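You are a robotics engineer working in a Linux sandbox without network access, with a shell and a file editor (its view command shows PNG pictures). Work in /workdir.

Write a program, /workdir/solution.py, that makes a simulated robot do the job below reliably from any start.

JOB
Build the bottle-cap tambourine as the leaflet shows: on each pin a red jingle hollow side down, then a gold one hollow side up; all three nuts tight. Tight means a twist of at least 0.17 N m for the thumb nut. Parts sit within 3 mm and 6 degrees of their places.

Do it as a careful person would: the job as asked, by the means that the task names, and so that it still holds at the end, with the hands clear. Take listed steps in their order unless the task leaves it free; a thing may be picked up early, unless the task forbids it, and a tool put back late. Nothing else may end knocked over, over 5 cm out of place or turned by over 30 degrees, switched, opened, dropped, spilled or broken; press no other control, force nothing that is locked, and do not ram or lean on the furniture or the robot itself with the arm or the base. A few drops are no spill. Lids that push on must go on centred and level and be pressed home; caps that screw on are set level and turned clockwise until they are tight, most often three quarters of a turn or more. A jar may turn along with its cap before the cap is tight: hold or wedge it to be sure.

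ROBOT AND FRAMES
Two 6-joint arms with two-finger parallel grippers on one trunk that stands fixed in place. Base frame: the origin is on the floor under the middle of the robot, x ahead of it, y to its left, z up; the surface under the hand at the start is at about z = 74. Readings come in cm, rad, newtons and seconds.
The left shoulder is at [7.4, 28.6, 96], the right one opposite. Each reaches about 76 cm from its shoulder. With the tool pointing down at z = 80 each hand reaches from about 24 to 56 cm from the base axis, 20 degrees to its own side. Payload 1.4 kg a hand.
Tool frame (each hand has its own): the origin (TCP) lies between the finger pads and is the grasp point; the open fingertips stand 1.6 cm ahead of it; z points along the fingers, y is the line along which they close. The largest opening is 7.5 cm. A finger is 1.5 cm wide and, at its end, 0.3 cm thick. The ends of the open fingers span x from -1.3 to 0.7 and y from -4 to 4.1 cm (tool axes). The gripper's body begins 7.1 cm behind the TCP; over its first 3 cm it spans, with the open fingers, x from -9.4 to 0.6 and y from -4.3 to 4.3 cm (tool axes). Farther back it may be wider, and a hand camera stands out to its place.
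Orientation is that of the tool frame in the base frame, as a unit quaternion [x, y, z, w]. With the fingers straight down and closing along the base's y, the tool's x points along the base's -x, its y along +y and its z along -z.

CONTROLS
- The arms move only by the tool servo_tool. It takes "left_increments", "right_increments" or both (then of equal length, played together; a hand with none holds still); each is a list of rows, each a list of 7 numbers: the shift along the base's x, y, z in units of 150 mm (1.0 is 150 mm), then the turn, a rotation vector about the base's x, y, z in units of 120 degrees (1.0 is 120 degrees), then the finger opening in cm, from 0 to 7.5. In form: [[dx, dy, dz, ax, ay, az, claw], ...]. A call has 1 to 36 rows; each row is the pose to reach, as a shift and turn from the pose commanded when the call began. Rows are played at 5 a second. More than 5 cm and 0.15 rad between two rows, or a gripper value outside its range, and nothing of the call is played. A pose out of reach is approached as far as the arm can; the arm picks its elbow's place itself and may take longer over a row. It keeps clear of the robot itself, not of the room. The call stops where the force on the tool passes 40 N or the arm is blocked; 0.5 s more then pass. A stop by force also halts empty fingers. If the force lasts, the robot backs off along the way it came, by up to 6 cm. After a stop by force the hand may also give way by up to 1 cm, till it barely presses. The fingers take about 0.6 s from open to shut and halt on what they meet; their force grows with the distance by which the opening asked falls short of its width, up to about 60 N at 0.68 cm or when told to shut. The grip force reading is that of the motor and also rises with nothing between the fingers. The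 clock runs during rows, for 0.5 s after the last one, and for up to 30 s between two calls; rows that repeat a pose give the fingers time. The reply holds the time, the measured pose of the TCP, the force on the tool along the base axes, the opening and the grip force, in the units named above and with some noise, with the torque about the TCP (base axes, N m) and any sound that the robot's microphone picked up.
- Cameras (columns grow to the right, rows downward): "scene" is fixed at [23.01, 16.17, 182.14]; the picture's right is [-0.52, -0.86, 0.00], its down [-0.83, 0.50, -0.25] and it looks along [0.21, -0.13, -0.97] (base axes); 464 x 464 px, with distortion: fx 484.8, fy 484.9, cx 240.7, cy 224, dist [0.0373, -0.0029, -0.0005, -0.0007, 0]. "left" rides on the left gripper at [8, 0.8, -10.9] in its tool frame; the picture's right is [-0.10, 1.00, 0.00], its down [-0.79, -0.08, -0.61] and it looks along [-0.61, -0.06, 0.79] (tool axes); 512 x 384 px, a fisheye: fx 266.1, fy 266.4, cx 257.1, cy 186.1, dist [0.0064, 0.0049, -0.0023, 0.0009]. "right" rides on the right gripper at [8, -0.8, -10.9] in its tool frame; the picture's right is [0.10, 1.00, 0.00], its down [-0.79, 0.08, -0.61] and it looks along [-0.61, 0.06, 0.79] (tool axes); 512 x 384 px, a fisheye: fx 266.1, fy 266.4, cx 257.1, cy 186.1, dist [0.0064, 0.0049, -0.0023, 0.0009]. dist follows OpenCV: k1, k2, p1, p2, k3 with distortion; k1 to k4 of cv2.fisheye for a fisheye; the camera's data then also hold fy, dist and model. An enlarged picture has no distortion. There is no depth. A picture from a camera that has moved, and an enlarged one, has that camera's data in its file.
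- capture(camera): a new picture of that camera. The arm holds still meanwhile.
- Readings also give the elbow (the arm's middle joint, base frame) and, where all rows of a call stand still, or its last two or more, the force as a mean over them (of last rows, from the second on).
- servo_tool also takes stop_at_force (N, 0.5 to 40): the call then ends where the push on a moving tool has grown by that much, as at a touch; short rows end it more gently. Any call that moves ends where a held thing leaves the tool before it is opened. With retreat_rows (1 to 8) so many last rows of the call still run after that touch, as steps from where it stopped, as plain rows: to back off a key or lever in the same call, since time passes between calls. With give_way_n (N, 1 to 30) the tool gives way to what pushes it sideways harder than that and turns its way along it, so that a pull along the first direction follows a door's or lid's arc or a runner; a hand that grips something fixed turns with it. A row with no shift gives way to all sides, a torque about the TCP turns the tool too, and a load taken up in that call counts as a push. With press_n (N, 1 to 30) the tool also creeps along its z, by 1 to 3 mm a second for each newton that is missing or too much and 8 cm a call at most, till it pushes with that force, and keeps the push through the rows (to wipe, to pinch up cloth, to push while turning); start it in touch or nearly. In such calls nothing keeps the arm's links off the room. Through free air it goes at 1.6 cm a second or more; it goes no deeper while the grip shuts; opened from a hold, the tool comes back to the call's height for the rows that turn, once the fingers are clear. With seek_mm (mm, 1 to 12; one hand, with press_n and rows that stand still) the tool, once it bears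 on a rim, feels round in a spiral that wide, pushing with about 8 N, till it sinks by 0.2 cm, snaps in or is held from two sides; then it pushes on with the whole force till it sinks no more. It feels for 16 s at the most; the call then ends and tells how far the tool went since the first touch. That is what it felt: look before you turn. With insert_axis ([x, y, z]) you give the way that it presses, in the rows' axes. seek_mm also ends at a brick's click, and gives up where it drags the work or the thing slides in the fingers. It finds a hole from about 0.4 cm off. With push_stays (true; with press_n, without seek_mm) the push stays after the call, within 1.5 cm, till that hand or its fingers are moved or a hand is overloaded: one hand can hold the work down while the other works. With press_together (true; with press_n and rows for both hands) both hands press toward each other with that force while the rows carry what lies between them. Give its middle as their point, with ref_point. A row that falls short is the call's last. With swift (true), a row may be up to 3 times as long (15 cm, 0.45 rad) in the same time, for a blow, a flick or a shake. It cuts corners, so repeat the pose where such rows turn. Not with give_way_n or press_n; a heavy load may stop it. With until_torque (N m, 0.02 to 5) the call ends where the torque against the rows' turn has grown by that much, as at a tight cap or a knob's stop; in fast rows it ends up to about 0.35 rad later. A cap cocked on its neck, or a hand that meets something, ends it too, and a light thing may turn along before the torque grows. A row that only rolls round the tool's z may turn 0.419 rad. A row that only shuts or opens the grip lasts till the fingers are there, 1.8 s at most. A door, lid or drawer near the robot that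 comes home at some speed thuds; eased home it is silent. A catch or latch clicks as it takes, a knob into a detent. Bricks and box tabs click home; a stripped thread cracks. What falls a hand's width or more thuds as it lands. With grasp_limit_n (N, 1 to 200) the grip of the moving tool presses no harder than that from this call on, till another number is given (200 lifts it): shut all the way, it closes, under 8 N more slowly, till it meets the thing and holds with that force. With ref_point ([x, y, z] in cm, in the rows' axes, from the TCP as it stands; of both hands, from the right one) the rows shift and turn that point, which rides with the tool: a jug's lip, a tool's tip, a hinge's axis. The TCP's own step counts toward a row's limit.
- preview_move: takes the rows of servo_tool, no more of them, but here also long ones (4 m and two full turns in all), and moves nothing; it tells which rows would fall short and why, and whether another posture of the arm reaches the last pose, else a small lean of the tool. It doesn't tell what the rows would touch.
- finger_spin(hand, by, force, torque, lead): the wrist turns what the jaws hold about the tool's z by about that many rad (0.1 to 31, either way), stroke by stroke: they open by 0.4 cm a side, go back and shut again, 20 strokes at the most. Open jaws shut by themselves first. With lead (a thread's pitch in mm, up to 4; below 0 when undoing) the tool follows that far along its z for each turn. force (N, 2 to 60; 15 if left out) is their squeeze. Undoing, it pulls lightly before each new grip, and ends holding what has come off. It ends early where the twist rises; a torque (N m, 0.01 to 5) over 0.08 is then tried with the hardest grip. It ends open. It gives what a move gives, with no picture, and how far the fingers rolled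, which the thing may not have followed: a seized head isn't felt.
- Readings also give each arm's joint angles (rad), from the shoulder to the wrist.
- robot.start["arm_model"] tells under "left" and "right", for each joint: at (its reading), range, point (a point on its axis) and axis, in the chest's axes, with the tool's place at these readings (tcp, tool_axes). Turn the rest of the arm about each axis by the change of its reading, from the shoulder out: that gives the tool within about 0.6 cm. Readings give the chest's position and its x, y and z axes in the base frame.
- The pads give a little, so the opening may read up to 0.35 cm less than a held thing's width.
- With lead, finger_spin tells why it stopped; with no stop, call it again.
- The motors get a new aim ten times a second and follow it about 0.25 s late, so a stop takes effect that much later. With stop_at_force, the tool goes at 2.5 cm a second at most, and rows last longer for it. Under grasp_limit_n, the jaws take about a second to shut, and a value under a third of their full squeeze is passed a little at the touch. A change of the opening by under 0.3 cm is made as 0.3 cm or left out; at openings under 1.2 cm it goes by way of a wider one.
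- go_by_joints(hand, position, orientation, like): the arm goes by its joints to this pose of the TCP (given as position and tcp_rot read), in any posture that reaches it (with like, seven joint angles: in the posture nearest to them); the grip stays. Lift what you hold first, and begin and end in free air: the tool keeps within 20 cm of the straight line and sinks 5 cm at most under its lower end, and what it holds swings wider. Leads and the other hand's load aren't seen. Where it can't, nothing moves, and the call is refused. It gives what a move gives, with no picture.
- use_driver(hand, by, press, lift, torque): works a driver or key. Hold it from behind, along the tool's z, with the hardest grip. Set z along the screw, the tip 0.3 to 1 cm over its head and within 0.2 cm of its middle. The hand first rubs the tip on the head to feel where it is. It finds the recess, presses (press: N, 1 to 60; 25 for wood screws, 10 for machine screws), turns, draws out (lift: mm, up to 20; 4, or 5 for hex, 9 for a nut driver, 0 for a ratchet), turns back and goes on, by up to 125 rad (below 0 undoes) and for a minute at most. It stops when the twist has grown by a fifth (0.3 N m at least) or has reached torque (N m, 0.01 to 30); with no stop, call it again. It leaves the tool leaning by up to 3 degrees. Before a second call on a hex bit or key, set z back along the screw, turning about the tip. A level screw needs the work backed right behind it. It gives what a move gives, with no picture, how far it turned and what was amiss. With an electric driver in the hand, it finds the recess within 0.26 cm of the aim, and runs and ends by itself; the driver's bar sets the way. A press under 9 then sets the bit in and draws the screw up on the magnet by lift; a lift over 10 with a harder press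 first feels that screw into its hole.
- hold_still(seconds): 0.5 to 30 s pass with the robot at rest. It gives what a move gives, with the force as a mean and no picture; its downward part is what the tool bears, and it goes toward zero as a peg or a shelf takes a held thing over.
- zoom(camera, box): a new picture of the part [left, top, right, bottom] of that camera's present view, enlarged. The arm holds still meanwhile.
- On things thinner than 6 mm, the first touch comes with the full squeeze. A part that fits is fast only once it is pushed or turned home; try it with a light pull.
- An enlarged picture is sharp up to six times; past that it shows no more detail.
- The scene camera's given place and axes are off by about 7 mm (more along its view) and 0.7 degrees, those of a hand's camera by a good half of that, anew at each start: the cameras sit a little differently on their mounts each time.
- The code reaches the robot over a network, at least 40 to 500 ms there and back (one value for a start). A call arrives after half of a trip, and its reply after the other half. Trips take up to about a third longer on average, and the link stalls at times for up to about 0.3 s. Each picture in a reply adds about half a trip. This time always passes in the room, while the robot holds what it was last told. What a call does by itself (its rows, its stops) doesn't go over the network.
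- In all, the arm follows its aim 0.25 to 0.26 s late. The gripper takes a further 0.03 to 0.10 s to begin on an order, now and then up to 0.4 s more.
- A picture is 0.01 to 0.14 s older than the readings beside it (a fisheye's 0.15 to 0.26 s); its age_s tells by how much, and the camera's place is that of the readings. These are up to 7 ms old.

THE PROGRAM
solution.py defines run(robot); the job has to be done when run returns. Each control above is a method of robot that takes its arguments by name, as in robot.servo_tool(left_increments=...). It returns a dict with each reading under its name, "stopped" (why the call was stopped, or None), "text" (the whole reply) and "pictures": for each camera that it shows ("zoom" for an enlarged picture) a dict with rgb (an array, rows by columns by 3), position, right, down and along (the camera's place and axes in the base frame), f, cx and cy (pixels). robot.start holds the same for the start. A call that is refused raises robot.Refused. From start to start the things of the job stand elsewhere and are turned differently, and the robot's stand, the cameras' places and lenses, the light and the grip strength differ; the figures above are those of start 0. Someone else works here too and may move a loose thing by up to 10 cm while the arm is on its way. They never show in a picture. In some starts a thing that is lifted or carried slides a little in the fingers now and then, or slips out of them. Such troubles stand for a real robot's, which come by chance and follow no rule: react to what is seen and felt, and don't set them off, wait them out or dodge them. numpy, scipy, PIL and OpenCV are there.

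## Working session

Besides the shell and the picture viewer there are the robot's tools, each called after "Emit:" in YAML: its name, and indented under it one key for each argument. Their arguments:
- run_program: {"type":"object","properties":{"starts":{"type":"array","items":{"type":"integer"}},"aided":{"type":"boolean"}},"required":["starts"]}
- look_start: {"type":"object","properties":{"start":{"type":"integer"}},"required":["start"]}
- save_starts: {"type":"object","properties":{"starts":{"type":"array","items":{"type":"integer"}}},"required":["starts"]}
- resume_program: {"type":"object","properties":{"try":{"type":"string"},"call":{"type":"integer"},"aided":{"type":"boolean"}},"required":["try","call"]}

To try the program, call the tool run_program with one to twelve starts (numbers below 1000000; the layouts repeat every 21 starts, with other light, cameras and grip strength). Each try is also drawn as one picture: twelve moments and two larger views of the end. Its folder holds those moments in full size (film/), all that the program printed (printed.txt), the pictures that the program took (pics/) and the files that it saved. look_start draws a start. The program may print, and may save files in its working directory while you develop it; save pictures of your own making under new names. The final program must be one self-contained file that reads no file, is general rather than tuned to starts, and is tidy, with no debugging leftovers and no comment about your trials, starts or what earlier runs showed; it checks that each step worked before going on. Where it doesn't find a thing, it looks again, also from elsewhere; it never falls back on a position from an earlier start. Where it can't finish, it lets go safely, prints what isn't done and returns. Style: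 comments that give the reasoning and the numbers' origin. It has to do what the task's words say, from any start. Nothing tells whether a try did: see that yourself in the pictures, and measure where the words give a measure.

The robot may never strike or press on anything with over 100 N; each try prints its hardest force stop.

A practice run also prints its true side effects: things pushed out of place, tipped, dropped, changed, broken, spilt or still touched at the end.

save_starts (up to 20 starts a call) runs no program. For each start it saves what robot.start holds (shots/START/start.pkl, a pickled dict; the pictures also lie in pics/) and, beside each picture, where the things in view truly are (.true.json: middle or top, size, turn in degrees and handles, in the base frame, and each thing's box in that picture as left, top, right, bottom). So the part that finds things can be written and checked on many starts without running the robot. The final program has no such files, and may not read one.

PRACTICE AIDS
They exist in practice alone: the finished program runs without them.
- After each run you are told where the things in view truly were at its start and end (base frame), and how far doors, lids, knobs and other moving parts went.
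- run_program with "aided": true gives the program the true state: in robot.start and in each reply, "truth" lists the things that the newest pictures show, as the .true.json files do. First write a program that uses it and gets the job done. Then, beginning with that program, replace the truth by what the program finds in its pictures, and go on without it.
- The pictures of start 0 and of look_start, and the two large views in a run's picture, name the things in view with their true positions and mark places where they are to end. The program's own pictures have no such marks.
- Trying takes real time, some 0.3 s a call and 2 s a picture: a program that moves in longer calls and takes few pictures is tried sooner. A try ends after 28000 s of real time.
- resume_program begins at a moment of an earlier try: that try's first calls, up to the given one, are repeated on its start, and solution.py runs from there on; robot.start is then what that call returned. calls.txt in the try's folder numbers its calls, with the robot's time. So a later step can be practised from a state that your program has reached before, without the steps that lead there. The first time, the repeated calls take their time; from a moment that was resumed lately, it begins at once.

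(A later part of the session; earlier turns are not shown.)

```bash
cd /workdir && sed -n 300,700p src/50_job.py
```

```text
            log("   down", apply(arm.pose, point) - tip, arm.reply[arm.name + "_force"])
            if apply(arm.pose, point)[2] < tip[2] - 0.55:       # a part that stands on the tip reads 0.2 to 0.3 lower
                return entry, tip
            log("   BLOCKED")
            retries.pop(0)
            arm.move(raised(arm.pose, 1.2), pace=0.6, free=False)
        raise Trouble("the %s does not go onto its post" % kind.name)

    def fit_part(self, kind, k):
        """Take a waiting part and put it on post k. Returns how much lower than expected it has come to sit."""
        if not self.loose[kind]:
            raise Trouble("a %s is missing" % kind.name)
        self.bring_hoop_near()
        # A stray part comes first, since it may be in the way of the others.
        place = min(self.loose[kind], key=lambda p: (self.doubts(kind, p), not kind.astray(p), apart(p, self.hoop[:3, 3])))
        if kind.astray(place):
            place = self.retrieve(kind, place)
        # Leaning more than 0.5 rad, the camera is too low to judge the post's place; a stretched arm can't be aimed finely.
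        lasts = [b for b in self.stances(kind, apply(self.hoop, post_at(k) + RELEASE[kind] * UP))
                 if b.lean <= 0.5 and b.arm.bend(raised(b.pose, 5)) > 0.62]
        for _ in range(3):
            if kind is NUT and not self.stances(kind, place):
                place = self.draw_near(place)
        plan = self.pair_up(self.stances(kind, place), lasts)
        if not plan:
            place = self.ferry(kind, place, lambda spot: any(arm.bend(kind.grip(spot, arm.bearing(spot), lean)) > 0.7
                                                             for arm, lean in like(lasts)))
            plan = self.pair_up(self.stances(kind, place), lasts)
        if not plan:
            raise Trouble("no hand can bring the %s to its post" % kind.name)
        arm = plan[0].arm
        self.pick(kind, plan[0])
        log("   to post", k, "roll %.1f" % (plan[1].yaw - arm.bearing(plan[1].pose[:3, 3])))
        entry, tip = self.thread(k, plan[1])
        if kind is not NUT:
            arm.move(raised(entry, RELEASE[kind] + kind.mouth - post_high(k)), pace=0.5, free=False)
        self.let_go()
        arm.move(raised(entry, 1.0), pace=1.2, rest=1)
        seat = tip + (SEAT[kind] + 0.5 * (kind is NUT) - post_high(k)) * UP
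        seen = self.find_part(arm, kind, seat, 0.8)
        if np.linalg.norm(seen - seat) > 0.8:
            raise Trouble("the %s does not sit on its post" % kind.name)
        self.fitted[kind].append(k)
        self.pending = None
        return seat[2] - seen[2]

    # -- the hoop as a whole

    def work_place(self):
        """Where the hoop should lie: the right hand serves all posts, and the left brings the teal hoop.

        Returns that place and the loose parts that stand in the way there.
        """
        here = self.hoop[:3, 3]
        need = min(HOOP_OUTER + 1, self.room_at(here)[0] - 0.3)
        best = (np.inf, here, [])
        for goal in [here] + [np.array([x, y, HOOP_TOP]) for x in range(37, 56) for y in range(-15, 16)]:
            way = np.linspace(here, goal, 12)
            far = max(0, apart(goal, self.right.base) - 47) + max(0, apart(goal, self.left.base) - 54)
            cost = far + 0.1 * apart(goal, here) + 2 * (goal is not here)
            if cost < best[0] and self.room_at(way).min() > need:
                in_way = [(kind, p) for kind, p in self.on_table()
                          if goal is not here and min(apart(p, w) for w in way[1:]) < HOOP_OUTER + 3]
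                best = min(best, (cost + len(in_way), goal, in_way), key=lambda choice: choice[0])
        return best[1:]

    def bring_hoop_near(self):
        here = self.hoop[:3, 3]
        if self.settled is not None and apart(here, self.settled) < 3:
            return
        goal, in_way = self.work_place()
        log("work place", goal, len(in_way))
        for kind, place in in_way:
            place = self.retrieve(kind, place) if kind.astray(place) else place
            self.ferry(kind, place, lambda spot: min(apart(spot, w) for w in np.linspace(here, goal, 12)) > HOOP_OUTER + 5)
        self.slide_hoop(flat_pose(goal, yaw_of(self.hoop)), 1.5, np.pi)
        self.settled = self.hoop[:3, 3]

    def slide_plan(self, goal):
        """The arm and grip that take the hoop farthest toward goal, and the share of the way that they manage."""
        hand, discs, plans = hand_points(RING_OPENING), self.obstacles(hoop=False), []
        for lean, G in ring_grips((0, 0.25, 0.5)):
            G = raised(G, CAP * self.capped)
            if clearance(apply(self.hoop @ G, hand_points(RING_WIDTH + 0.2)), self.post_discs(self.hoop)) < 0:
                continue
            for arm in self.arms:
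                done = 0
                for share in np.linspace(0, 1, 11):
                    T = between(self.hoop, goal, share) @ G
                    if T[0, 3] < NEAR or arm.bend(T, raised(T, 5)) < 0.5 or clearance(apply(T, hand), discs) < 0.2:
                        break
                    done = share
                if done:
                    plans.append((done - 0.1 * lean + 0.02 * arm.bend(self.hoop @ G), arm, G, done))
        for _, arm, G, share in sorted(plans, key=lambda plan: -plan[0]):
            way = [raised(self.hoop @ G, 5)] + [between(self.hoop, goal, s) @ G for s in np.linspace(0, share, 4)]
            self.park(arm.other)
            if not any(map(near_trunk, way)) or arm.has_room(*way):
                return arm, G, share
        raise Trouble("no hand can shift the hoop")

    def slide_hoop(self, goal, near, angle):
        """Slide the hoop over the table by its rim, till it is within near (cm) and angle (rad) of goal."""
        for _ in range(6):
            miss = gap(goal, self.hoop)
            if np.linalg.norm(miss[:2]) < near and abs(miss[5]) < angle:
                return
            arm, G, share = self.slide_plan(goal)
            log("slide", miss[:2], "%.0f" % np.degrees(miss[5]), arm.name, "share", share, "t", arm.reply["t"])
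            arm.opening = RING_OPENING
            arm.arrive(*arm.way_to(raised(self.hoop @ G, 5), CARRY + 1))
            start = self.refit_hoop(arm.capture(), 1.0)
            start = flat_pose(start[:3, 3], yaw_of(start))
            arm.come_down(start @ G, 2.5)
            arm.grip(30, RING_WIDTH)
            held = inverse(arm.pose) @ self.hoop
            way = [raised(between(start, goal, s) @ G, 0.1) for s in np.linspace(0, share, 12)[1:]]
            arm.move(*way, pace=2.0, free=False)
            arm.relax()
            slid = arm.pose @ held
            self.hoop = flat_pose([*slid[:2, 3], HOOP_TOP], yaw_of(slid))
            arm.fingers(RING_OPENING)
            arm.move(raised(arm.pose, 5), pace=1.5, rest=1)
            self.refit_hoop(arm.capture(), 1.0)
        raise Trouble("the hoop does not get to its place")

    # -- the teal hoop

    def teal_grip(self, arm):
        """The grip on the teal hoop nearest to the arm."""
        hand, discs = hand_points(RING_OPENING), self.obstacles(self.teal)
        for _, G in sorted(ring_grips((0, 0.2, 0.4)), key=lambda g: (g[0], apart((self.teal @ g[1])[:3, 3], arm.base))):
            T = self.teal @ G
            if (arm.bend(T, raised(T, 8)) > 0.4 and clearance(apply(T, hand), discs) > 0
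                    and (not near_trunk(T) or arm.has_room(raised(T, 8), T))):
                return G
        raise Trouble("no hand can take the teal hoop")

    def take_teal(self, arm):
        """Lift the teal hoop; returns its pose in the tool's frame."""
        self.park(arm.other)
        arm.opening = RING_OPENING
        for height in (6, 2.5):       # the first look shows its holes, between which it is taken
            G = self.teal_grip(arm)
            arm.arrive(*arm.way_to(raised(self.teal @ G, height), CARRY + 1))
            view = arm.capture()
            seen = view.pose @ self.find_teal(view, inverse(view.pose) @ self.teal, 1.0)
            self.teal = flat_pose([*seen[:2, 3], self.teal[2, 3]], yaw_of(seen))
        ring = flat_pose(seen[:3, 3], yaw_of(seen))
        ring = raised(ring, gap(seen @ G, ring @ G)[2])     # after a fall it may lie aslant
        arm.come_down(ring @ G, 2)
        arm.grip(200, RING_WIDTH)
        held = inverse(arm.pose) @ ring
        self.carried = None, Stance(arm, 0, 0, arm.pose), held
        arm.move(raised(arm.pose, 1.5), pace=0.5)
        arm.move(at_height(arm.pose, CARRY + 2), rest=1)
        was = held  # DEV
        held = arm.mount @ self.find_teal(arm.capture(), inverse(arm.mount) @ held, 0.6)
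        log("   held", gap(held, was)[:3], np.degrees(gap(held, was)[3:]))
        return held

    def fit_teal(self):
        """Lower the teal hoop over all three bolts at once."""
        self.bring_hoop_near()
        arm = self.left
        log("teal t", arm.reply["t"])
        held = self.take_teal(arm)
        turns = sorted((held @ flat_pose([0, 0, 0], k * np.pi / 4) for k in range(8)),
                       key=lambda Z: apart((self.hoop @ inverse(Z))[:3, 3], arm.base))
        held = next((Z for Z in turns if arm.bend(*(raised(self.hoop @ inverse(Z), z) for z in (CAP, 9))) > 0.5), None)
        if held is None:
            raise Trouble("the teal hoop cannot be brought over the bolts")
        holes = [post_at(k) - HOOP_THICK * UP for k in BOLTS]
        H = self.hoop
        for _ in range(5):
            entry = raised(flat_pose(H[:3, 3], yaw_of(H)) @ inverse(held), BOLT_HIGH + HOOP_THICK)
            hover = arm.pose_at(arm.sunk(arm.joints_for(entry), held[:3, 3], H[2, 3] + BOLT_HIGH + HOOP_THICK + 0.7))
            arm.arrive(*arm.way_to(hover, CARRY + 2))
            for look in range(4):
                view = arm.capture()
                H = self.refit_hoop(view, least=0.15)
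                held = arm.mount @ self.find_teal(view, inverse(arm.mount) @ held, 0.3)
                points, tips = apply(held, holes), apply(H, [post_at(k) + BOLT_HIGH * UP for k in BOLTS])
                miss = np.linalg.norm(arm.landing(arm.q, points, tips), axis=1).max()
                log("   miss", arm.landing(arm.q, points, tips).ravel(), "heights", (apply(arm.pose, points) - tips)[:, 2])
                if miss < 0.1 or miss > 0.3 or look == 3 or not arm.aim(points, tips, 0.07):
                    break
            if miss > 0.1:
                continue
            point, tip = points.mean(0), tips.mean(0)
            entry = arm.pose_at(arm.sunk(arm.q, point, tip[2]))
            arm.sink(point, tip[2] - 0.5, raised(entry, -1.2))
            view = arm.capture()
            seen = view.pose @ self.find_teal(view, inverse(arm.mount) @ held, 0.6)
            log("   down", (apply(arm.pose, points) - tips)[:, 2], (apply(seen, holes) - tips)[:, 2], arm.reply[arm.name + "_force"])
            if (apply(seen, holes) - tips)[:, 2].max() < -0.3:
                break
            arm.move(raised(arm.pose, 1.5), pace=0.6, free=False)
        else:
            raise Trouble("the teal hoop does not go over the bolts")
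        arm.move(raised(entry, -2.2), pace=0.4, free=False)
        arm.fingers(RING_OPENING)
        self.carried, self.capped = None, True
        arm.move(raised(entry, 2), pace=1.2, rest=1)
        self.refit_hoop(arm.capture())

    # -- the nuts

    def facing(self, k):
        """The hoop's turn that puts bolt k on the right arm's side and a little away from the left hand."""
        return self.right.bearing(self.hoop[:3, 3]) + np.pi + 0.4 - k * np.pi / 4

    def face_bolt(self, k):
        """Bring bolt k to where the upright right hand can roll freely over it."""
        self.bring_hoop_near()
        self.slide_hoop(flat_pose(self.hoop[:3, 3], self.facing(k)), 3.0, 0.25)

    def start_nut(self, k):
        """Set a nut on bolt k. The thread holds it 0.5 cm over the teal hoop; one that slides down has not caught it."""
        self.face_bolt(k)
        self.turned[k] = self.twist[k] = 0.0
        if self.fit_part(NUT, k) > 0.25:
            log("SLID DOWN")
            self.turned[k] = MOST_TURNS

    def reverse_nut(self, k):
        """A nut catches the thread with one face only, and both look alike: take it off again and turn it over."""
        self.face_bolt(k)
        self.fitted[NUT].remove(k)
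        self.pending = NUT, k
        place = apply(self.hoop, post_at(k) + (CAP + 0.1) * UP)
        leaning = list(product(self.arms, [max(TIPPING)]))
        spot = self.ferry(NUT, place, lambda spot: any(s.easy and s.roomy for s in self.stances(NUT, spot, leaning)),
                          [(self.right, 0.0)])
        self.pending = None
        self.retrieve(NUT, spot, -UP)

    def hold_down(self, k):
        """The left fingertips press on the teal hoop opposite bolt k, the hand leaning away from the right one."""
        arm = self.left
        arm.opening = 0

        def touch(R):
            return pose(R, apply(self.hoop, post_at(k + 4) + CAP * UP) - R @ [-0.3, 0, FINGERTIP])

        for yaw in (0, 0.3, 0.6, 0.9):
            R = turn([0, 0, yaw]) @ turn([-0.7, 0, 0]) @ hand_axes(0)
            if arm.bend(touch(R), raised(touch(R), 5)) > 0.6:
                break
        arm.arrive(*arm.way_to(raised(touch(R), 4), CARRY + 2))
        self.refit_hoop(arm.capture(), 2.5, least=0.2)      # the free strokes have pushed it about
        arm.arrive(raised(touch(R), 1.5), pace=1.5)
        arm.move(raised(touch(R), -1.8), pace=0.5, free=False)      # the soft arm makes 7 N of that
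        log("   hold", yaw, gap(arm.pose, touch(R))[:3], arm.reply["left_force"])
        if abs(gap(arm.pose, touch(R))[2]) > 0.9:
            raise Trouble("the left hand does not rest on the teal hoop")

    def screw_home(self, k):
        """Run the nut on bolt k down and tighten it, stroke by stroke."""
        arm, holding, idle = self.right, False, []
        self.face_bolt(k)
        self.park(self.left)
        nut = apply(self.hoop, post_at(k))
        yaw = arm.bearing(nut)

        def grip(roll):
            return NUT.grip(nut, yaw + roll, 0)

        def widest():
            for sweep in (1.8, 1.6, 1.4, 1.1, 0.8):
                if arm.bend(grip(0)) > 0.3 and arm.has_room(*(grip(r) for r in np.linspace(sweep, -sweep, 9))):
                    return sweep
            raise Trouble("the right hand has no room to turn the nut")

        def roll_to(end, pace, height=0.0, **options):
            rolls = np.linspace(roll, end, int(abs(end - roll) / pace) + 2)[1:]
            arm.follow([arm.joints_for(raised(grip(r), height)) for r in rolls], free=False, swift=True, **options)
            return end

        arm.opening, sweep, roll = PART_OPENING, None, 0.0
        while self.turned[k] < MOST_TURNS and self.twist[k] < TWIST:
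            turns = self.turned[k]
            nut[2] = HOOP_TOP + CAP + max(0, 0.55 - 0.1 * turns)        # it starts 5.5 mm up; the pitch is 1 mm
            if sweep is None:
                arm.move(*arm.way_to(raised(grip(0), 1.5), CARRY))
                sweep = widest()
            if turns > 4.9 and not holding:
                self.hoop = shifted(self.hoop, (nut - apply(self.hoop, post_at(k))) * [1, 1, 0])
                self.hold_down(k)
                holding, sweep = True, widest()
            roll = roll_to(sweep, BACK, 0.4, rest=2)
            nut = self.find_part(arm, NUT, nut)
            arm.move(grip(sweep), pace=0.5)
            arm.grip(50 if holding else 12, 2 * NUT.radius)     # the pads pass on about 0.012 N m for each newton
            while roll > 0.01 - sweep and self.twist[k] < TWIST:
                # A seated nut gains 0.07 N m a radian; steps reckoned with 0.12 don't overshoot.
                step = min(roll + sweep, max(0.45, (TWIST - self.twist[k]) / 0.12) if holding else np.inf)
                roll = roll_to(roll - step, FORTH if turns and self.twist[k] < 0.1 else 0.13)
                self.turned[k] += step / (2 * np.pi)
                torque = arm.reply["right_torque"][2]
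                if holding:
                    self.twist[k] = max(self.twist[k], torque - np.median(idle or [0.1]))
                else:
                    idle.append(torque)
                log("      turns %.2f" % self.turned[k], "torque %.2f" % torque, gap(arm.pose, grip(roll))[:3], arm.width, "t", arm.reply["t"])
            arm.relax()
            arm.fingers(PART_OPENING)
        log("TIGHT" if self.twist[k] >= LEAST_TWIST else "LOOSE", k, "idle %.2f" % np.median(idle or [0.1]), "t", arm.reply["t"])
        arm.rise(CARRY)
        self.left.rise(CARRY + 2)
        self.refit_hoop(arm.capture(), 2.5)
        if self.twist[k] < LEAST_TWIST:
            raise Trouble("the nut does not get tight")

    # -- all of it

    def steps_left(self):
        """What the leaflet still asks for, in its order, as (what, how). The nut nearest to the right hand is first."""
        if self.hoop is None:
            return [("finding the parts, and all that follows", self.survey)]
        steps = [("a " + kind.name, partial(self.fit_part, kind, k))
                 for kind in (RED, GOLD, BEAD) for k in POSTS[kind] if k not in self.fitted[kind]]
        if not self.capped:
            steps.append(("the teal hoop", self.fit_teal))
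        loose = [k for k in BOLTS if self.twist[k] < LEAST_TWIST]
        for k in sorted(loose, key=lambda k: abs(wrapped(self.facing(k) - yaw_of(self.hoop)))):
            if k not in self.fitted[NUT]:
                steps.append(("a nut", partial(self.start_nut, k)))
            elif self.turned[k] >= MOST_TURNS:
                steps.append(("turning a nut over", partial(self.reverse_nut, k)))
            steps.append(("tightening a nut", partial(self.screw_home, k)))
        return steps

    def put_back(self):
        """Set a carried part on the table, or the teal hoop where it was taken."""
        kind, stance, _ = self.carried
        arm = stance.arm
        arm.rise(CARRY + 2)
        if kind is None:
            arm.move(*arm.way_to(raised(stance.pose, 1.5), CARRY + 2))
            arm.move(stance.pose, pace=0.5, free=False)
            return arm.fingers(RING_OPENING)
        plan = self.plan_move(kind, [stance], self.free_spots(arm.pose[:3, 3]))
        if plan:
            self.set_down(plan[1])

    def clear_hands(self):
        """Put down what is carried, let go of what is not, and lift both hands."""
        if self.carried:
            arm = self.carried[1].arm
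            # What has shifted in the fingers may be jammed on a post, and would lift the hoop with it.
            if arm.width > 1 and not (arm.lost and self.pending):
                with suppress(Trouble):
                    self.put_back()
            self.carried = None
        for arm in self.arms:
            if arm.opening == 0 and arm.width > 0.1:
                arm.fingers(min(arm.width + 2, 7.5))
            arm.rise(CARRY + 2)
        self.left.regain_track()        # in case the right arm was stopped on its way up

    def build(self):
        """Work through the leaflet. After any trouble the hands are cleared and everything is looked for anew."""
        troubles = 0
        for _ in range(MOST_ATTEMPTS):
            if not self.steps_left() or troubles > MOST_TROUBLES:
                break
            try:
                if troubles:
                    self.clear_hands()
                    self.look_around()
                self.steps_left()[0][1]()
                troubles, self.tried = 0, []
            except Exception as trouble:        # also a refused call, or a fit to a picture that shows nothing
                log("TROUBLE", [what for what, _ in self.steps_left()[:1]], trouble, "" if isinstance(trouble, Trouble) else __import__("traceback").format_exc())
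                print("Trouble: %s" % trouble)
                troubles += 1
            checkpoint(self)
        for finish in (self.clear_hands, partial(self.park, self.left), partial(self.park, self.right)):
            with suppress(Exception):       # whatever stops one of these, the others are still worth doing
                finish()
        undone = [what for what, _ in self.steps_left()]
        print("Not done: " + "; ".join(undone) if undone else "The tambourine is built, with all three nuts tight.")


def run(robot):
    Job(robot).build()


def log(*words):  # DEV
    print(*words)  # DEV


def checkpoint(job):  # DEV
    pass  # DEV
```

```bash
cd /workdir && cat src/40_bench.py
```

```text
# ---------------------------------------------------------------- what lies where

TEAL_TOP = STAND_TOP + HOOP_THICK
PEG_RADIUS, PEG_TOP = 0.75, 77.0     # the jingles wait on pegs on the tray
CAP = BEAD.high + HOOP_THICK        # the fitted teal hoop's top over the pinned hoop's
SEAT = {RED: 0.0, GOLD: RED.high, BEAD: 0.0, NUT: CAP}      # where a fitted part's underside is, over the hoop
POSTS = {RED: PINS, GOLD: PINS, BEAD: BOLTS, NUT: BOLTS}
# Radius (cm), turn toward the middle and lean of the hand for pictures that show all within reach at least twice.
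OUTLOOKS = ((25, -0.3, -0.2), (29, -0.3, 0.15), (38, -0.2, 0.42), (38, 0.25, 0.42), (27, 0.6, 0.0), (25, 0.2, -0.25))


def merged(sightings, least=0):
    """One place for each thing among sightings (place, weight) that weigh enough together, the weightiest first."""
    groups = []
    for place, weight in sightings:
        near = [g for g in groups if g[0][2] == place[2] and apart(np.mean(g, axis=0), place) < 2.5]
        near[0].append([*place, weight]) if near else groups.append([[*place, weight]])
    groups.sort(key=lambda g: -np.sum(g, axis=0)[3])
    return [np.median(g, axis=0)[:3] for g in groups if np.sum(g, axis=0)[3] > least]


def cells_near(places, radius):
    return np.any([np.hypot(GRID_X - p[0], GRID_Y - p[1]) < radius for p in places] or [GRID_X < 0], axis=0)


class Bench:
    """What is known of the things on the table, and the looking that keeps it true."""

    def __init__(self, robot):
        self.arms = self.left, self.right = Arm(robot, "left"), Arm(robot, "right")
        self.left.other, self.right.other = self.right, self.left
        self.hoop = self.teal = None        # poses of the two hoops' tops
        self.capped = False                 # whether the teal hoop is on
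        self.loose = {kind: [] for kind in POSTS}       # where the parts that still wait stand
        self.fitted = {kind: [] for kind in POSTS}      # the posts that have theirs
        self.pending = None                 # (kind, post) of a part that may or may not be on
        self.ruled_out = []                 # (kind, place) where no such part could be found or taken
        self.pegs, self.stand = [], None
        self.searches, self.stocked = 0, False

    # -- the whole table

    def outlook(self, arm, radius, inward, lean):
        bearing = -arm.side * inward
        return pose(hand_axes(bearing, lean), np.r_[(arm.base + radius * heading(bearing))[:2], 95])

    def park(self, arm):
        """Out of the other arm's way and view."""
        T = self.outlook(arm, 27, -0.3, 0.15)
        if np.abs(gap(T, arm.pose)).max() > 1.5:
            arm.move(*arm.way_to(T, 86), pace=4.5)

    def sweep(self, arm):
        """Wide pictures of the arm's half of the table."""
        self.park(arm.other)
        views, arm.opening = [], 7.5
        aside = 0.1 * (self.searches % 3)     # each new search looks from elsewhere
        for radius, inward, lean in OUTLOOKS:
            # Leaning back takes the wrist close to its limit, and the calibration may put it beyond.
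            T = next(filter(arm.bend, (self.outlook(arm, radius, inward + aside, lean + more) for more in (0, 0.1, 0.2))))
            arm.arrive(*([T] if views else arm.way_to(T, 86)), pace=4.5)
            views.append(arm.capture())
        return views

    def circle_round(self, arm, place, half=130, suits=lambda T: True):
        """Zooms of a place from above, from both sides and from low down; by default they take in a whole hoop."""
        views, arm.opening = [], 7.5
        sides = [(roll, lean, 28) for roll in (0.9, 0.7, 0.5, 0.3, 1.3) for lean in (0.35, 0.5, 0.62)]
        for choices in ([(0, lean, 31) for lean in (0.05, 0.15, 0.25, 0.35, 0.45, 0.55, -0.15, -0.3)], sides,
                        [(0, 0.65, 27), (0, 0.7, 34)], [(-roll, *rest) for roll, *rest in sides]):
            for roll, lean, distance in choices:
                R = hand_axes(arm.bearing(place) - arm.side * roll, lean)
                sight = R @ [-np.sin(0.33), 0, np.cos(0.33)]      # the middle of what the fingers leave in view
                T = pose(R, place - distance * sight - R @ arm.mount[:3, 3])
                if arm.bend(T) > 0.65 and suits(T):
                    arm.arrive(*([T] if views else arm.way_to(T, 86)), pace=4.5)
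                    views.append(arm.zoom([256, 100], half))
                    break
        return views

    def sight_rings(self, views, colour, z):
        """Fits of a hoop of this colour, in those pictures that show one."""
        spots = [(view, *spot_ring(view, colour, z)) for view in views]
        fits = [fit_at(view, lambda eye: ring_edges(eye, colour), flat_pose(place), [3, 3, 2, 0.08, 0.08, 1e-3], 1.5)
                for view, place, match in spots if match > 0.35]
        return [fit for fit in fits if fit.share > 0.55]

    def survey(self):
        """Find everything, and calibrate the arms on the two hoops."""
        views, rings = [], {HOOP_TOP: [], TEAL_TOP: []}
        for arm in self.arms:
            wide = self.sweep(arm)
            arm.grey = table_grey(wide)
            rings[HOOP_TOP] += self.sight_rings(wide, "wood", HOOP_TOP)
            rings[TEAL_TOP] += self.sight_rings(wide, "teal", TEAL_TOP)
            if not rings[HOOP_TOP]:
                raise Trouble("the pinned hoop is not in sight")
            zooms = self.circle_round(arm, max(rings[HOOP_TOP], key=lambda fit: fit.share).pose[:3, 3])
            arm.fingertips = find_fingertips(zooms)
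            rings[HOOP_TOP] += self.sight_rings(zooms, "wood", HOOP_TOP)
            views += wide
        misfits = calibrate(self.arms, rings)
        log("misfits", misfits.round(1))
        if np.median(misfits) > 6:      # with six unknowns a sighting, about 2.4 is to be expected
            raise Trouble("the pictures of the hoops do not agree")
        self.place_hoop([fit for fit in rings[HOOP_TOP] if fit.view.fisheye is None])
        self.take_stock(views)

    def place_hoop(self, fits):
        if not fits:
            raise Trouble("the pinned hoop is not in sight")
        self.hoop = flat_pose([*np.median([fit.pose[:2, 3] for fit in fits], axis=0), HOOP_TOP], spot_yaw(fits, self.capped))
        log("hoop", self.hoop[:3, 3], "%.0f" % np.degrees(wrapped(yaw_of(self.hoop) + np.pi / 4)))

    def look_around(self):
        """Find everything anew, after something was not where or as it should be."""
        self.searches += 1
        if self.hoop is None:
            return self.survey()
        views = [view for arm in self.arms for view in self.sweep(arm)]
        colour, z = ("teal", HOOP_TOP + CAP) if self.capped else ("wood", HOOP_TOP)
        places = [fit.pose[:3, 3] for fit in self.sight_rings(views, colour, z)] or [self.hoop[:3, 3]]
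        zooms = self.circle_round(self.right, np.median(places, axis=0))
        self.place_hoop(self.sight_rings(zooms, colour, z))
        if self.pending:
            kind, k = self.pending
            seat = self.seat(kind, k)
            if sum(apart(p, seat) < 1 for view in zooms for p, _ in spot_parts(view, kind, seat[2])) >= 2:
                self.fitted[kind].append(k)
                log("   is on after all", kind.name, k)
            self.pending = None
        self.take_stock(views)

    def take_stock(self, views):
        """The loose parts, the teal hoop and the bare table, from wide pictures."""
        for kind in POSTS:
            needed = len(POSTS[kind]) - len(self.fitted[kind])
            if kind.jingle:
                places = merged(seen for view in views for seen in self.seen_on_pegs(view, kind))
            else:       # when a part may have been dropped, a new place needs two good sightings
                places = merged((seen for view in views for seen in self.seen_on_table(view, kind)), 1.5 * self.stocked)
            if kind.jingle and self.stocked:        # only one that was never lifted is sure to sit level
                places = [p for p in places if self.listed(kind, p)]
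            self.loose[kind] = [p for p in places if not self.doubts(kind, p)][:needed]
            if kind.jingle and not self.stocked:
                self.pegs = self.pegs + self.loose[kind]
            if self.stocked:
                self.list_strays(views, kind, needed)
            log("   ", kind.name, np.round(self.loose[kind], 1).reshape(-1, 3).tolist())
        self.stocked = True
        if not self.capped:
            fits = self.sight_rings(views, "teal", TEAL_TOP)
            if not fits:
                raise Trouble("the teal hoop is not in sight")
            x, y, z = np.median([fit.pose[:3, 3] for fit in fits], axis=0)
            self.teal = flat_pose([x, y, TEAL_TOP if self.stand is None or z > HOOP_TOP + 0.75 else HOOP_TOP])
            self.stand = self.teal[:3, 3] if self.teal[2, 3] > HOOP_TOP else self.stand
            log("teal", self.teal[:3, 3], z)
        self.map_table(views)

    def listed(self, kind, place):
        """Whether a part of this kind was left standing there."""
        return any(p[2] == place[2] and apart(p, place) < 1.2 for p in self.loose[kind])

    def doubts(self, kind, place):
        return sum(other is kind and apart(p, place) < 1.5 for other, p in self.ruled_out)

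    def known_things(self, colour, but=None):
        """All of this colour whose place is known, as (foot, radius, height)."""
        things = [(p, kind.radius, kind.high) for kind in POSTS if kind.colour == colour
                  for p in self.loose[kind] + [self.seat(kind, k) for k in self.fitted[kind]] if p is not but]
        if colour == "gold":
            things += [(apply(self.hoop, post_at(k)), PIN_RADIUS, PIN_HIGH) for k in PINS]
        if colour == "brown":
            things += [(np.r_[p[:2], TRAY_TOP], PEG_RADIUS, PEG_TOP - TRAY_TOP) for p in self.pegs]
        return things

    def seat(self, kind, k):
        return apply(self.hoop, post_at(k) + SEAT[kind] * UP)

    def list_strays(self, views, kind, needed):
        """A part that is not accounted for may lie anyhow and on anything.

        Print and wood get up to two votes. A faint one waits till the others, which may hide it, are used up.
        """
        least = 2.2 if self.loose[kind] else 0.5
        for _ in range(needed - len(self.loose[kind])):
            heights, votes = stray_votes(views, kind, self.known_things(kind.colour))
            votes *= self.in_range([GRID_X, GRID_Y])
            for other, p in self.ruled_out:
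                votes[:, cells_near([p], 2.5)] *= 0.7 if other is kind else 1
            level, *cell = np.unravel_index(votes.argmax(), votes.shape)
            log("    stray", kind.name, GRID_X[tuple(cell)], GRID_Y[tuple(cell)], heights[level], "votes %.1f" % votes.max())
            if votes.max() > least:
                self.loose[kind].append(np.array([GRID_X[tuple(cell)], GRID_Y[tuple(cell)], heights[level]]) - kind.middle)

    def in_range(self, place):
        return np.minimum(*(apart(place, arm.base) for arm in self.arms)) < 80

    def seen_on_pegs(self, view, kind):
        """Jingles that wait on the tray have wood around them."""
        return [(place, 1) for place, plain in spot_parts(view, kind, kind.rest)
                if plain < 0.75 and self.in_range(place) and apart(place, self.hoop[:3, 3]) > HOOP_OUTER + 1.5]

    def seen_on_table(self, view, kind):
        """Parts on the table, weighted by how much bare table is around them. What is on a peg or post isn't one."""
        alike = (GOLD, NUT) if kind is NUT else (kind,)
        taken = [self.seat(other, k) for other in alike for k in self.fitted[other]] + self.loose[GOLD] * (kind is NUT)
        taken += [peg - 0.7 * (kind is BEAD) * UP for peg in self.pegs]      # the pegs' feet look like beads
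        for place, plain in spot_parts(view, kind, TABLE):
            uv = view.project(place + kind.middle)
            if self.in_range(place) and all(apart(view.on_level(uv, other[2] + 0.3), other) > 2.2 for other in taken):
                yield place, np.interp(plain, [0.5, 0.75], [0.05, 1]) + 2 * self.listed(kind, place)

    def on_table(self):
        return [(kind, p) for kind in POSTS for p in self.loose[kind] if p[2] < TABLE + 0.5]

    def map_table(self, views):
        """How far each spot is from anything that stays (edge, tray, stand, leaflet), and those things as discs."""
        bare = sum(from_above(view, view.layer("table"), TABLE) > 0.5 for view in views) >= 2
        top = ndimage.binary_fill_holes(bare)
        movable = cells_near([self.hoop[:3, 3]], HOOP_OUTER + 1.2 + 2 * self.capped)
        movable |= cells_near([p for _, p in self.on_table()], 2.8)
        bare |= movable & ndimage.binary_closing(top, iterations=5)
        taken = ndimage.binary_opening(~bare, np.ones((3, 3)))      # specks under 1.5 cm are dirt or grain
        self.room = ndimage.distance_transform_edt(np.pad(~taken, 1))[1:-1, 1:-1] * GRID
        # The fingertips may brush the stand and the tray.
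        known = np.where(cells_near([self.stand], 15), STAND_TOP - 0.2, (TRAY_TOP - 0.3) * cells_near(self.pegs, 7))
        cells = np.stack([GRID_X, GRID_Y, known], -1)[::3, ::3][(taken & (top | (known > 0)))[::3, ::3]]
        self.low_things = [[x, y, 0.9, z] for x, y, z in cells if z]
        self.tall_things = [[x, y, 2.0, TABLE + 30] for x, y, z in cells if not z]
        rows = top[(GRID_X[:, 0] > 40) & (GRID_X[:, 0] < 70)]
        self.ends = np.median([GRID_Y[0, row][[0, -1]] for row in rows if row.any()], axis=0)

    def cramped(self, hand, *poses):
        """Whether hand or wrist would be over something that may be tall, or past the table's end, where a wall may be."""
        points = np.vstack([apply(T, np.vstack([hand, WRIST])) for T in poses])
        over_table = self.ends[0] < points[:, 1].min() < points[:, 1].max() < self.ends[1]
        return clearance(points, self.tall_things) < 0 or not over_table

    def room_at(self, places):
        cells = (np.asarray(places)[..., :2] - [GRID_X[0, 0], GRID_Y[0, 0]]) / GRID
        return ndimage.map_coordinates(self.room, np.moveaxis(np.atleast_2d(cells), -1, 0), order=1)

    def post_discs(self, hoop):
        discs = []
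        for k in range(8):
            x, y, _ = apply(hoop, post_at(k))
            discs += [[x, y, 0.3, HOOP_TOP + post_high(k)]]
            discs += [[x, y, kind.radius, HOOP_TOP + SEAT[kind] + kind.high] for kind in POSTS if k in self.fitted[kind]]
        return discs

    def obstacles(self, but=None, hoop=True):
        """All that a hand has to keep clear of, except the part at the place but."""
        discs = self.low_things + [[*p[:2], kind.radius, p[2] + kind.high]
                                   for kind in POSTS for p in self.loose[kind] if p is not but]
        discs += [[*p[:2], PEG_RADIUS, PEG_TOP] for p in self.pegs]
        if not self.capped and but is not self.teal:
            discs += ring_discs(self.teal[:3, 3], self.teal[2, 3])
        if hoop:
            discs += ring_discs(self.hoop[:3, 3], HOOP_TOP + CAP * self.capped) + self.post_discs(self.hoop)
        return discs

    # -- from close by

    def rods(self):
        """The stretches of the posts that still show: (post, radius, from, to), heights over the hoop."""
        if self.capped:
            return [(k, BOLT_RADIUS, CAP + 0.1, BOLT_HIGH - 0.15) for k in BOLTS if k not in self.fitted[NUT]]
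        return ([(k, BOLT_RADIUS, 2.4 if k in self.fitted[BEAD] else 0.2, BOLT_HIGH - 0.15) for k in BOLTS] +
                [(k, PIN_RADIUS, 0.2 + 0.65 * sum(k in self.fitted[j] for j in (RED, GOLD)), PIN_HIGH - 0.15) for k in PINS])

    def body_edges(self, eye):
        if self.capped:
            return [(points + CAP * UP, *rest) for points, *rest in teal_edges(eye - CAP * UP, holes=False)]
        return ring_edges(eye, "wood")

    def hoop_edges(self, eye):
        flanks = [flank for k, *rod in self.rods() for flank in rod_edges(eye, [post_at(k)], *rod, "any")]
        return self.body_edges(eye) + flanks

    def refit_hoop(self, view, reach=0.7, span=0.12, least=0.3):
        """The hoop's pose as this picture shows it, free of the arm's errors."""
        ring = fit_at(view, self.body_edges, self.hoop, [1, 1, 0.3, 0.005, 0.005, 1e-3], reach)
        if ring.share < least:
            raise Trouble("the hoop is not where it was")
        if self.capped:     # only a wide picture shows enough of the holes
            angle, margin = wrapped(spot_holes(view, ring.local @ flat_pose(CAP * UP)), np.pi / 4), view.fisheye is not None
        else:
            angle, margin = scan_turn(view, ring.local, self.rods(), span)
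        guess = ring.local @ flat_pose([0, 0, 0], angle * (margin > 0.5))
        fit = Fit(view, self.hoop_edges, guess, [0.1, 0.1, 0.1, 0.002, 0.002, 0.005], 0.1)
        log("   hoop", gap(fit.pose, self.hoop)[:3], np.degrees(gap(fit.pose, self.hoop)[3:]), "share %.2f margin %.1f" % (ring.share, margin))
        self.hoop = flat_pose([*fit.pose[:2, 3], HOOP_TOP], yaw_of(fit.pose))
        return fit.pose

    def turn_to_match(self, k, place):
        """Correct the hoop's turn by where its post k was seen."""
        x, y, _ = place - self.hoop[:3, 3]
        self.hoop = flat_pose(self.hoop[:3, 3], np.arctan2(y, x) - k * np.pi / 4)

    def tip_of(self, arm, k):
        """The tip of post k as the arm's camera sees it now."""
        view = arm.zoom_on(apply(self.hoop, post_at(k) + 2 * UP), 125)
        tip = apply(self.refit_hoop(view), post_at(k) + UP * post_high(k))
        if self.capped:     # the teal hoop has play on the bolts
            fit = fit_at(view, bolt_end_edges, flat_pose(tip), [0.3, 0.3, 0.01, 1e-3, 1e-3, 1e-3], 0.4)
            log("   bolt", fit.pose[:3, 3] - tip, "share %.2f" % fit.share)
            if fit.share < 0.3:
                raise Trouble("the bolt's end is not in sight")
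            tip = fit.pose[:3, 3]
            self.turn_to_match(k, tip)
        return tip

    def find_part(self, arm, kind, place, within=2.6):
        """Where the part that was near place stands now. A thing of another size would seem too high or low."""
        view = arm.zoom_on(place + kind.high * UP, 70)
        places = [p for p, _ in spot_parts(view, kind, place[2]) if apart(p, place) < within]
        guess = min(places, key=lambda p: apart(p, place), default=place)
        fit = fit_at(view, kind.edges, flat_pose(guess), [1, 1, 0.15, 0.01, 0.01, 1e-3], 0.5, kind.rough)
        seen = fit.pose[:3, 3]
        log("   found", kind.name, int(guess is not place), seen - place, "share %.2f" % fit.share)
        if fit.share < 0.45 or apart(seen, place) > within + 0.5 or abs(seen[2] - place[2]) > 1.8:
            self.ruled_out.append((kind, place))
            raise Trouble("no %s stands at %s" % (kind.name, np.round(place[:2])))
        return seen

    def examine(self, kind, place):
        """The pose of a part near place that may lie any way up, from zooms from all sides."""
        arm = min(self.arms, key=lambda arm: apart(place, arm.base))
        self.park(arm.other)

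        def suits(T):       # from nearer than x = 14 the robot's stand is in the camera's way
            return (T @ arm.mount)[0, 3] > 14 and not self.cramped(hand_points(7.5), T) and (not near_trunk(T) or arm.has_room(T))

        views = self.circle_round(arm, place + kind.middle, 60, suits)
        if len(views) < 2:
            raise Trouble("no hand can look at the %s at %s" % (kind.name, np.round(place[:2])))
        heights, votes = stray_votes(views, kind, self.known_things(kind.colour, place))
        level, *cell = np.unravel_index((votes * cells_near([place], 6)).argmax(), votes.shape)
        middle = np.array([GRID_X[tuple(cell)], GRID_Y[tuple(cell)], heights[level]])
        tilts = [np.zeros(3)] + [tilt * heading(k * np.pi / 3) for tilt, count in ((0.8, 6), (1.5, 3)) for k in range(count)]
        guesses = [turn(tilt) @ turn([flip, 0, 0]) for tilt in tilts for flip in (0, np.pi)[:1 + kind.jingle]]
        fit = max((fit_at(views[0], kind.tumbled_edges, pose(R, middle - R @ kind.middle), [1, 1, 1, 0.4, 0.4, 1e-3], 0.8, 0.1, views[1:])
                   for R in guesses), key=lambda fit: fit.match)
        log("   examined", kind.name, len(views), "voted", middle, "fit", apply(fit.pose, kind.middle), "axis", fit.pose[:3, 2], "share %.2f" % fit.share)
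        if fit.share < 0.3:
            raise Trouble("no %s lies at %s" % (kind.name, np.round(place[:2])))
        return fit.pose

    def held_part(self, arm, kind, guess):
        """The part's pose in the tool's frame. Its range follows from its size alone, so the guess gets a say in that."""
        view = arm.zoom_on(apply(arm.pose @ guess, kind.middle), 46)
        expected = inverse(arm.mount) @ guess
        fit = Fit(view, kind.pinched_edges, expected, [0.5, 0.5, 0.3, 0.03, 0.03, 1e-3], 0.5, kind.rough)
        sight = fit.local[:3, 3] / np.linalg.norm(fit.local[:3, 3])
        farther = np.clip(gap(expected, fit.local)[:3] @ sight / 2, -0.08, 0.08)
        log("   held", gap(arm.mount @ fit.local, guess)[:3], np.degrees(gap(arm.mount @ fit.local, guess)[3:]), "share %.2f" % fit.share)
        if fit.share < 0.45:
            raise Trouble("the %s is not in the fingers as it should be" % kind.name)
        return arm.mount @ shifted(fit.local, farther * sight)

    def find_teal(self, view, guess, reach):
        """The teal hoop's pose in the camera's frame, turned so that post 0 is one of its holes."""
        ring = Fit(view, lambda eye: teal_edges(eye, False), guess, [1, 1, 0.5, 0.03, 0.03, 1e-3], reach)
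        if ring.share < 0.35:
            raise Trouble("the teal hoop is not where it should be")
        angle = wrapped(spot_holes(view, ring.local), np.pi / 4)
        fit = Fit(view, teal_edges, ring.local @ flat_pose([0, 0, 0], angle), [0.1, 0.1, 0.1, 0.01, 0.01, 0.02], 0.15)
        log("   teal", gap(fit.local, guess)[:3], np.degrees(angle), "share %.2f %.2f" % (ring.share, fit.share))
        return fit.local
```

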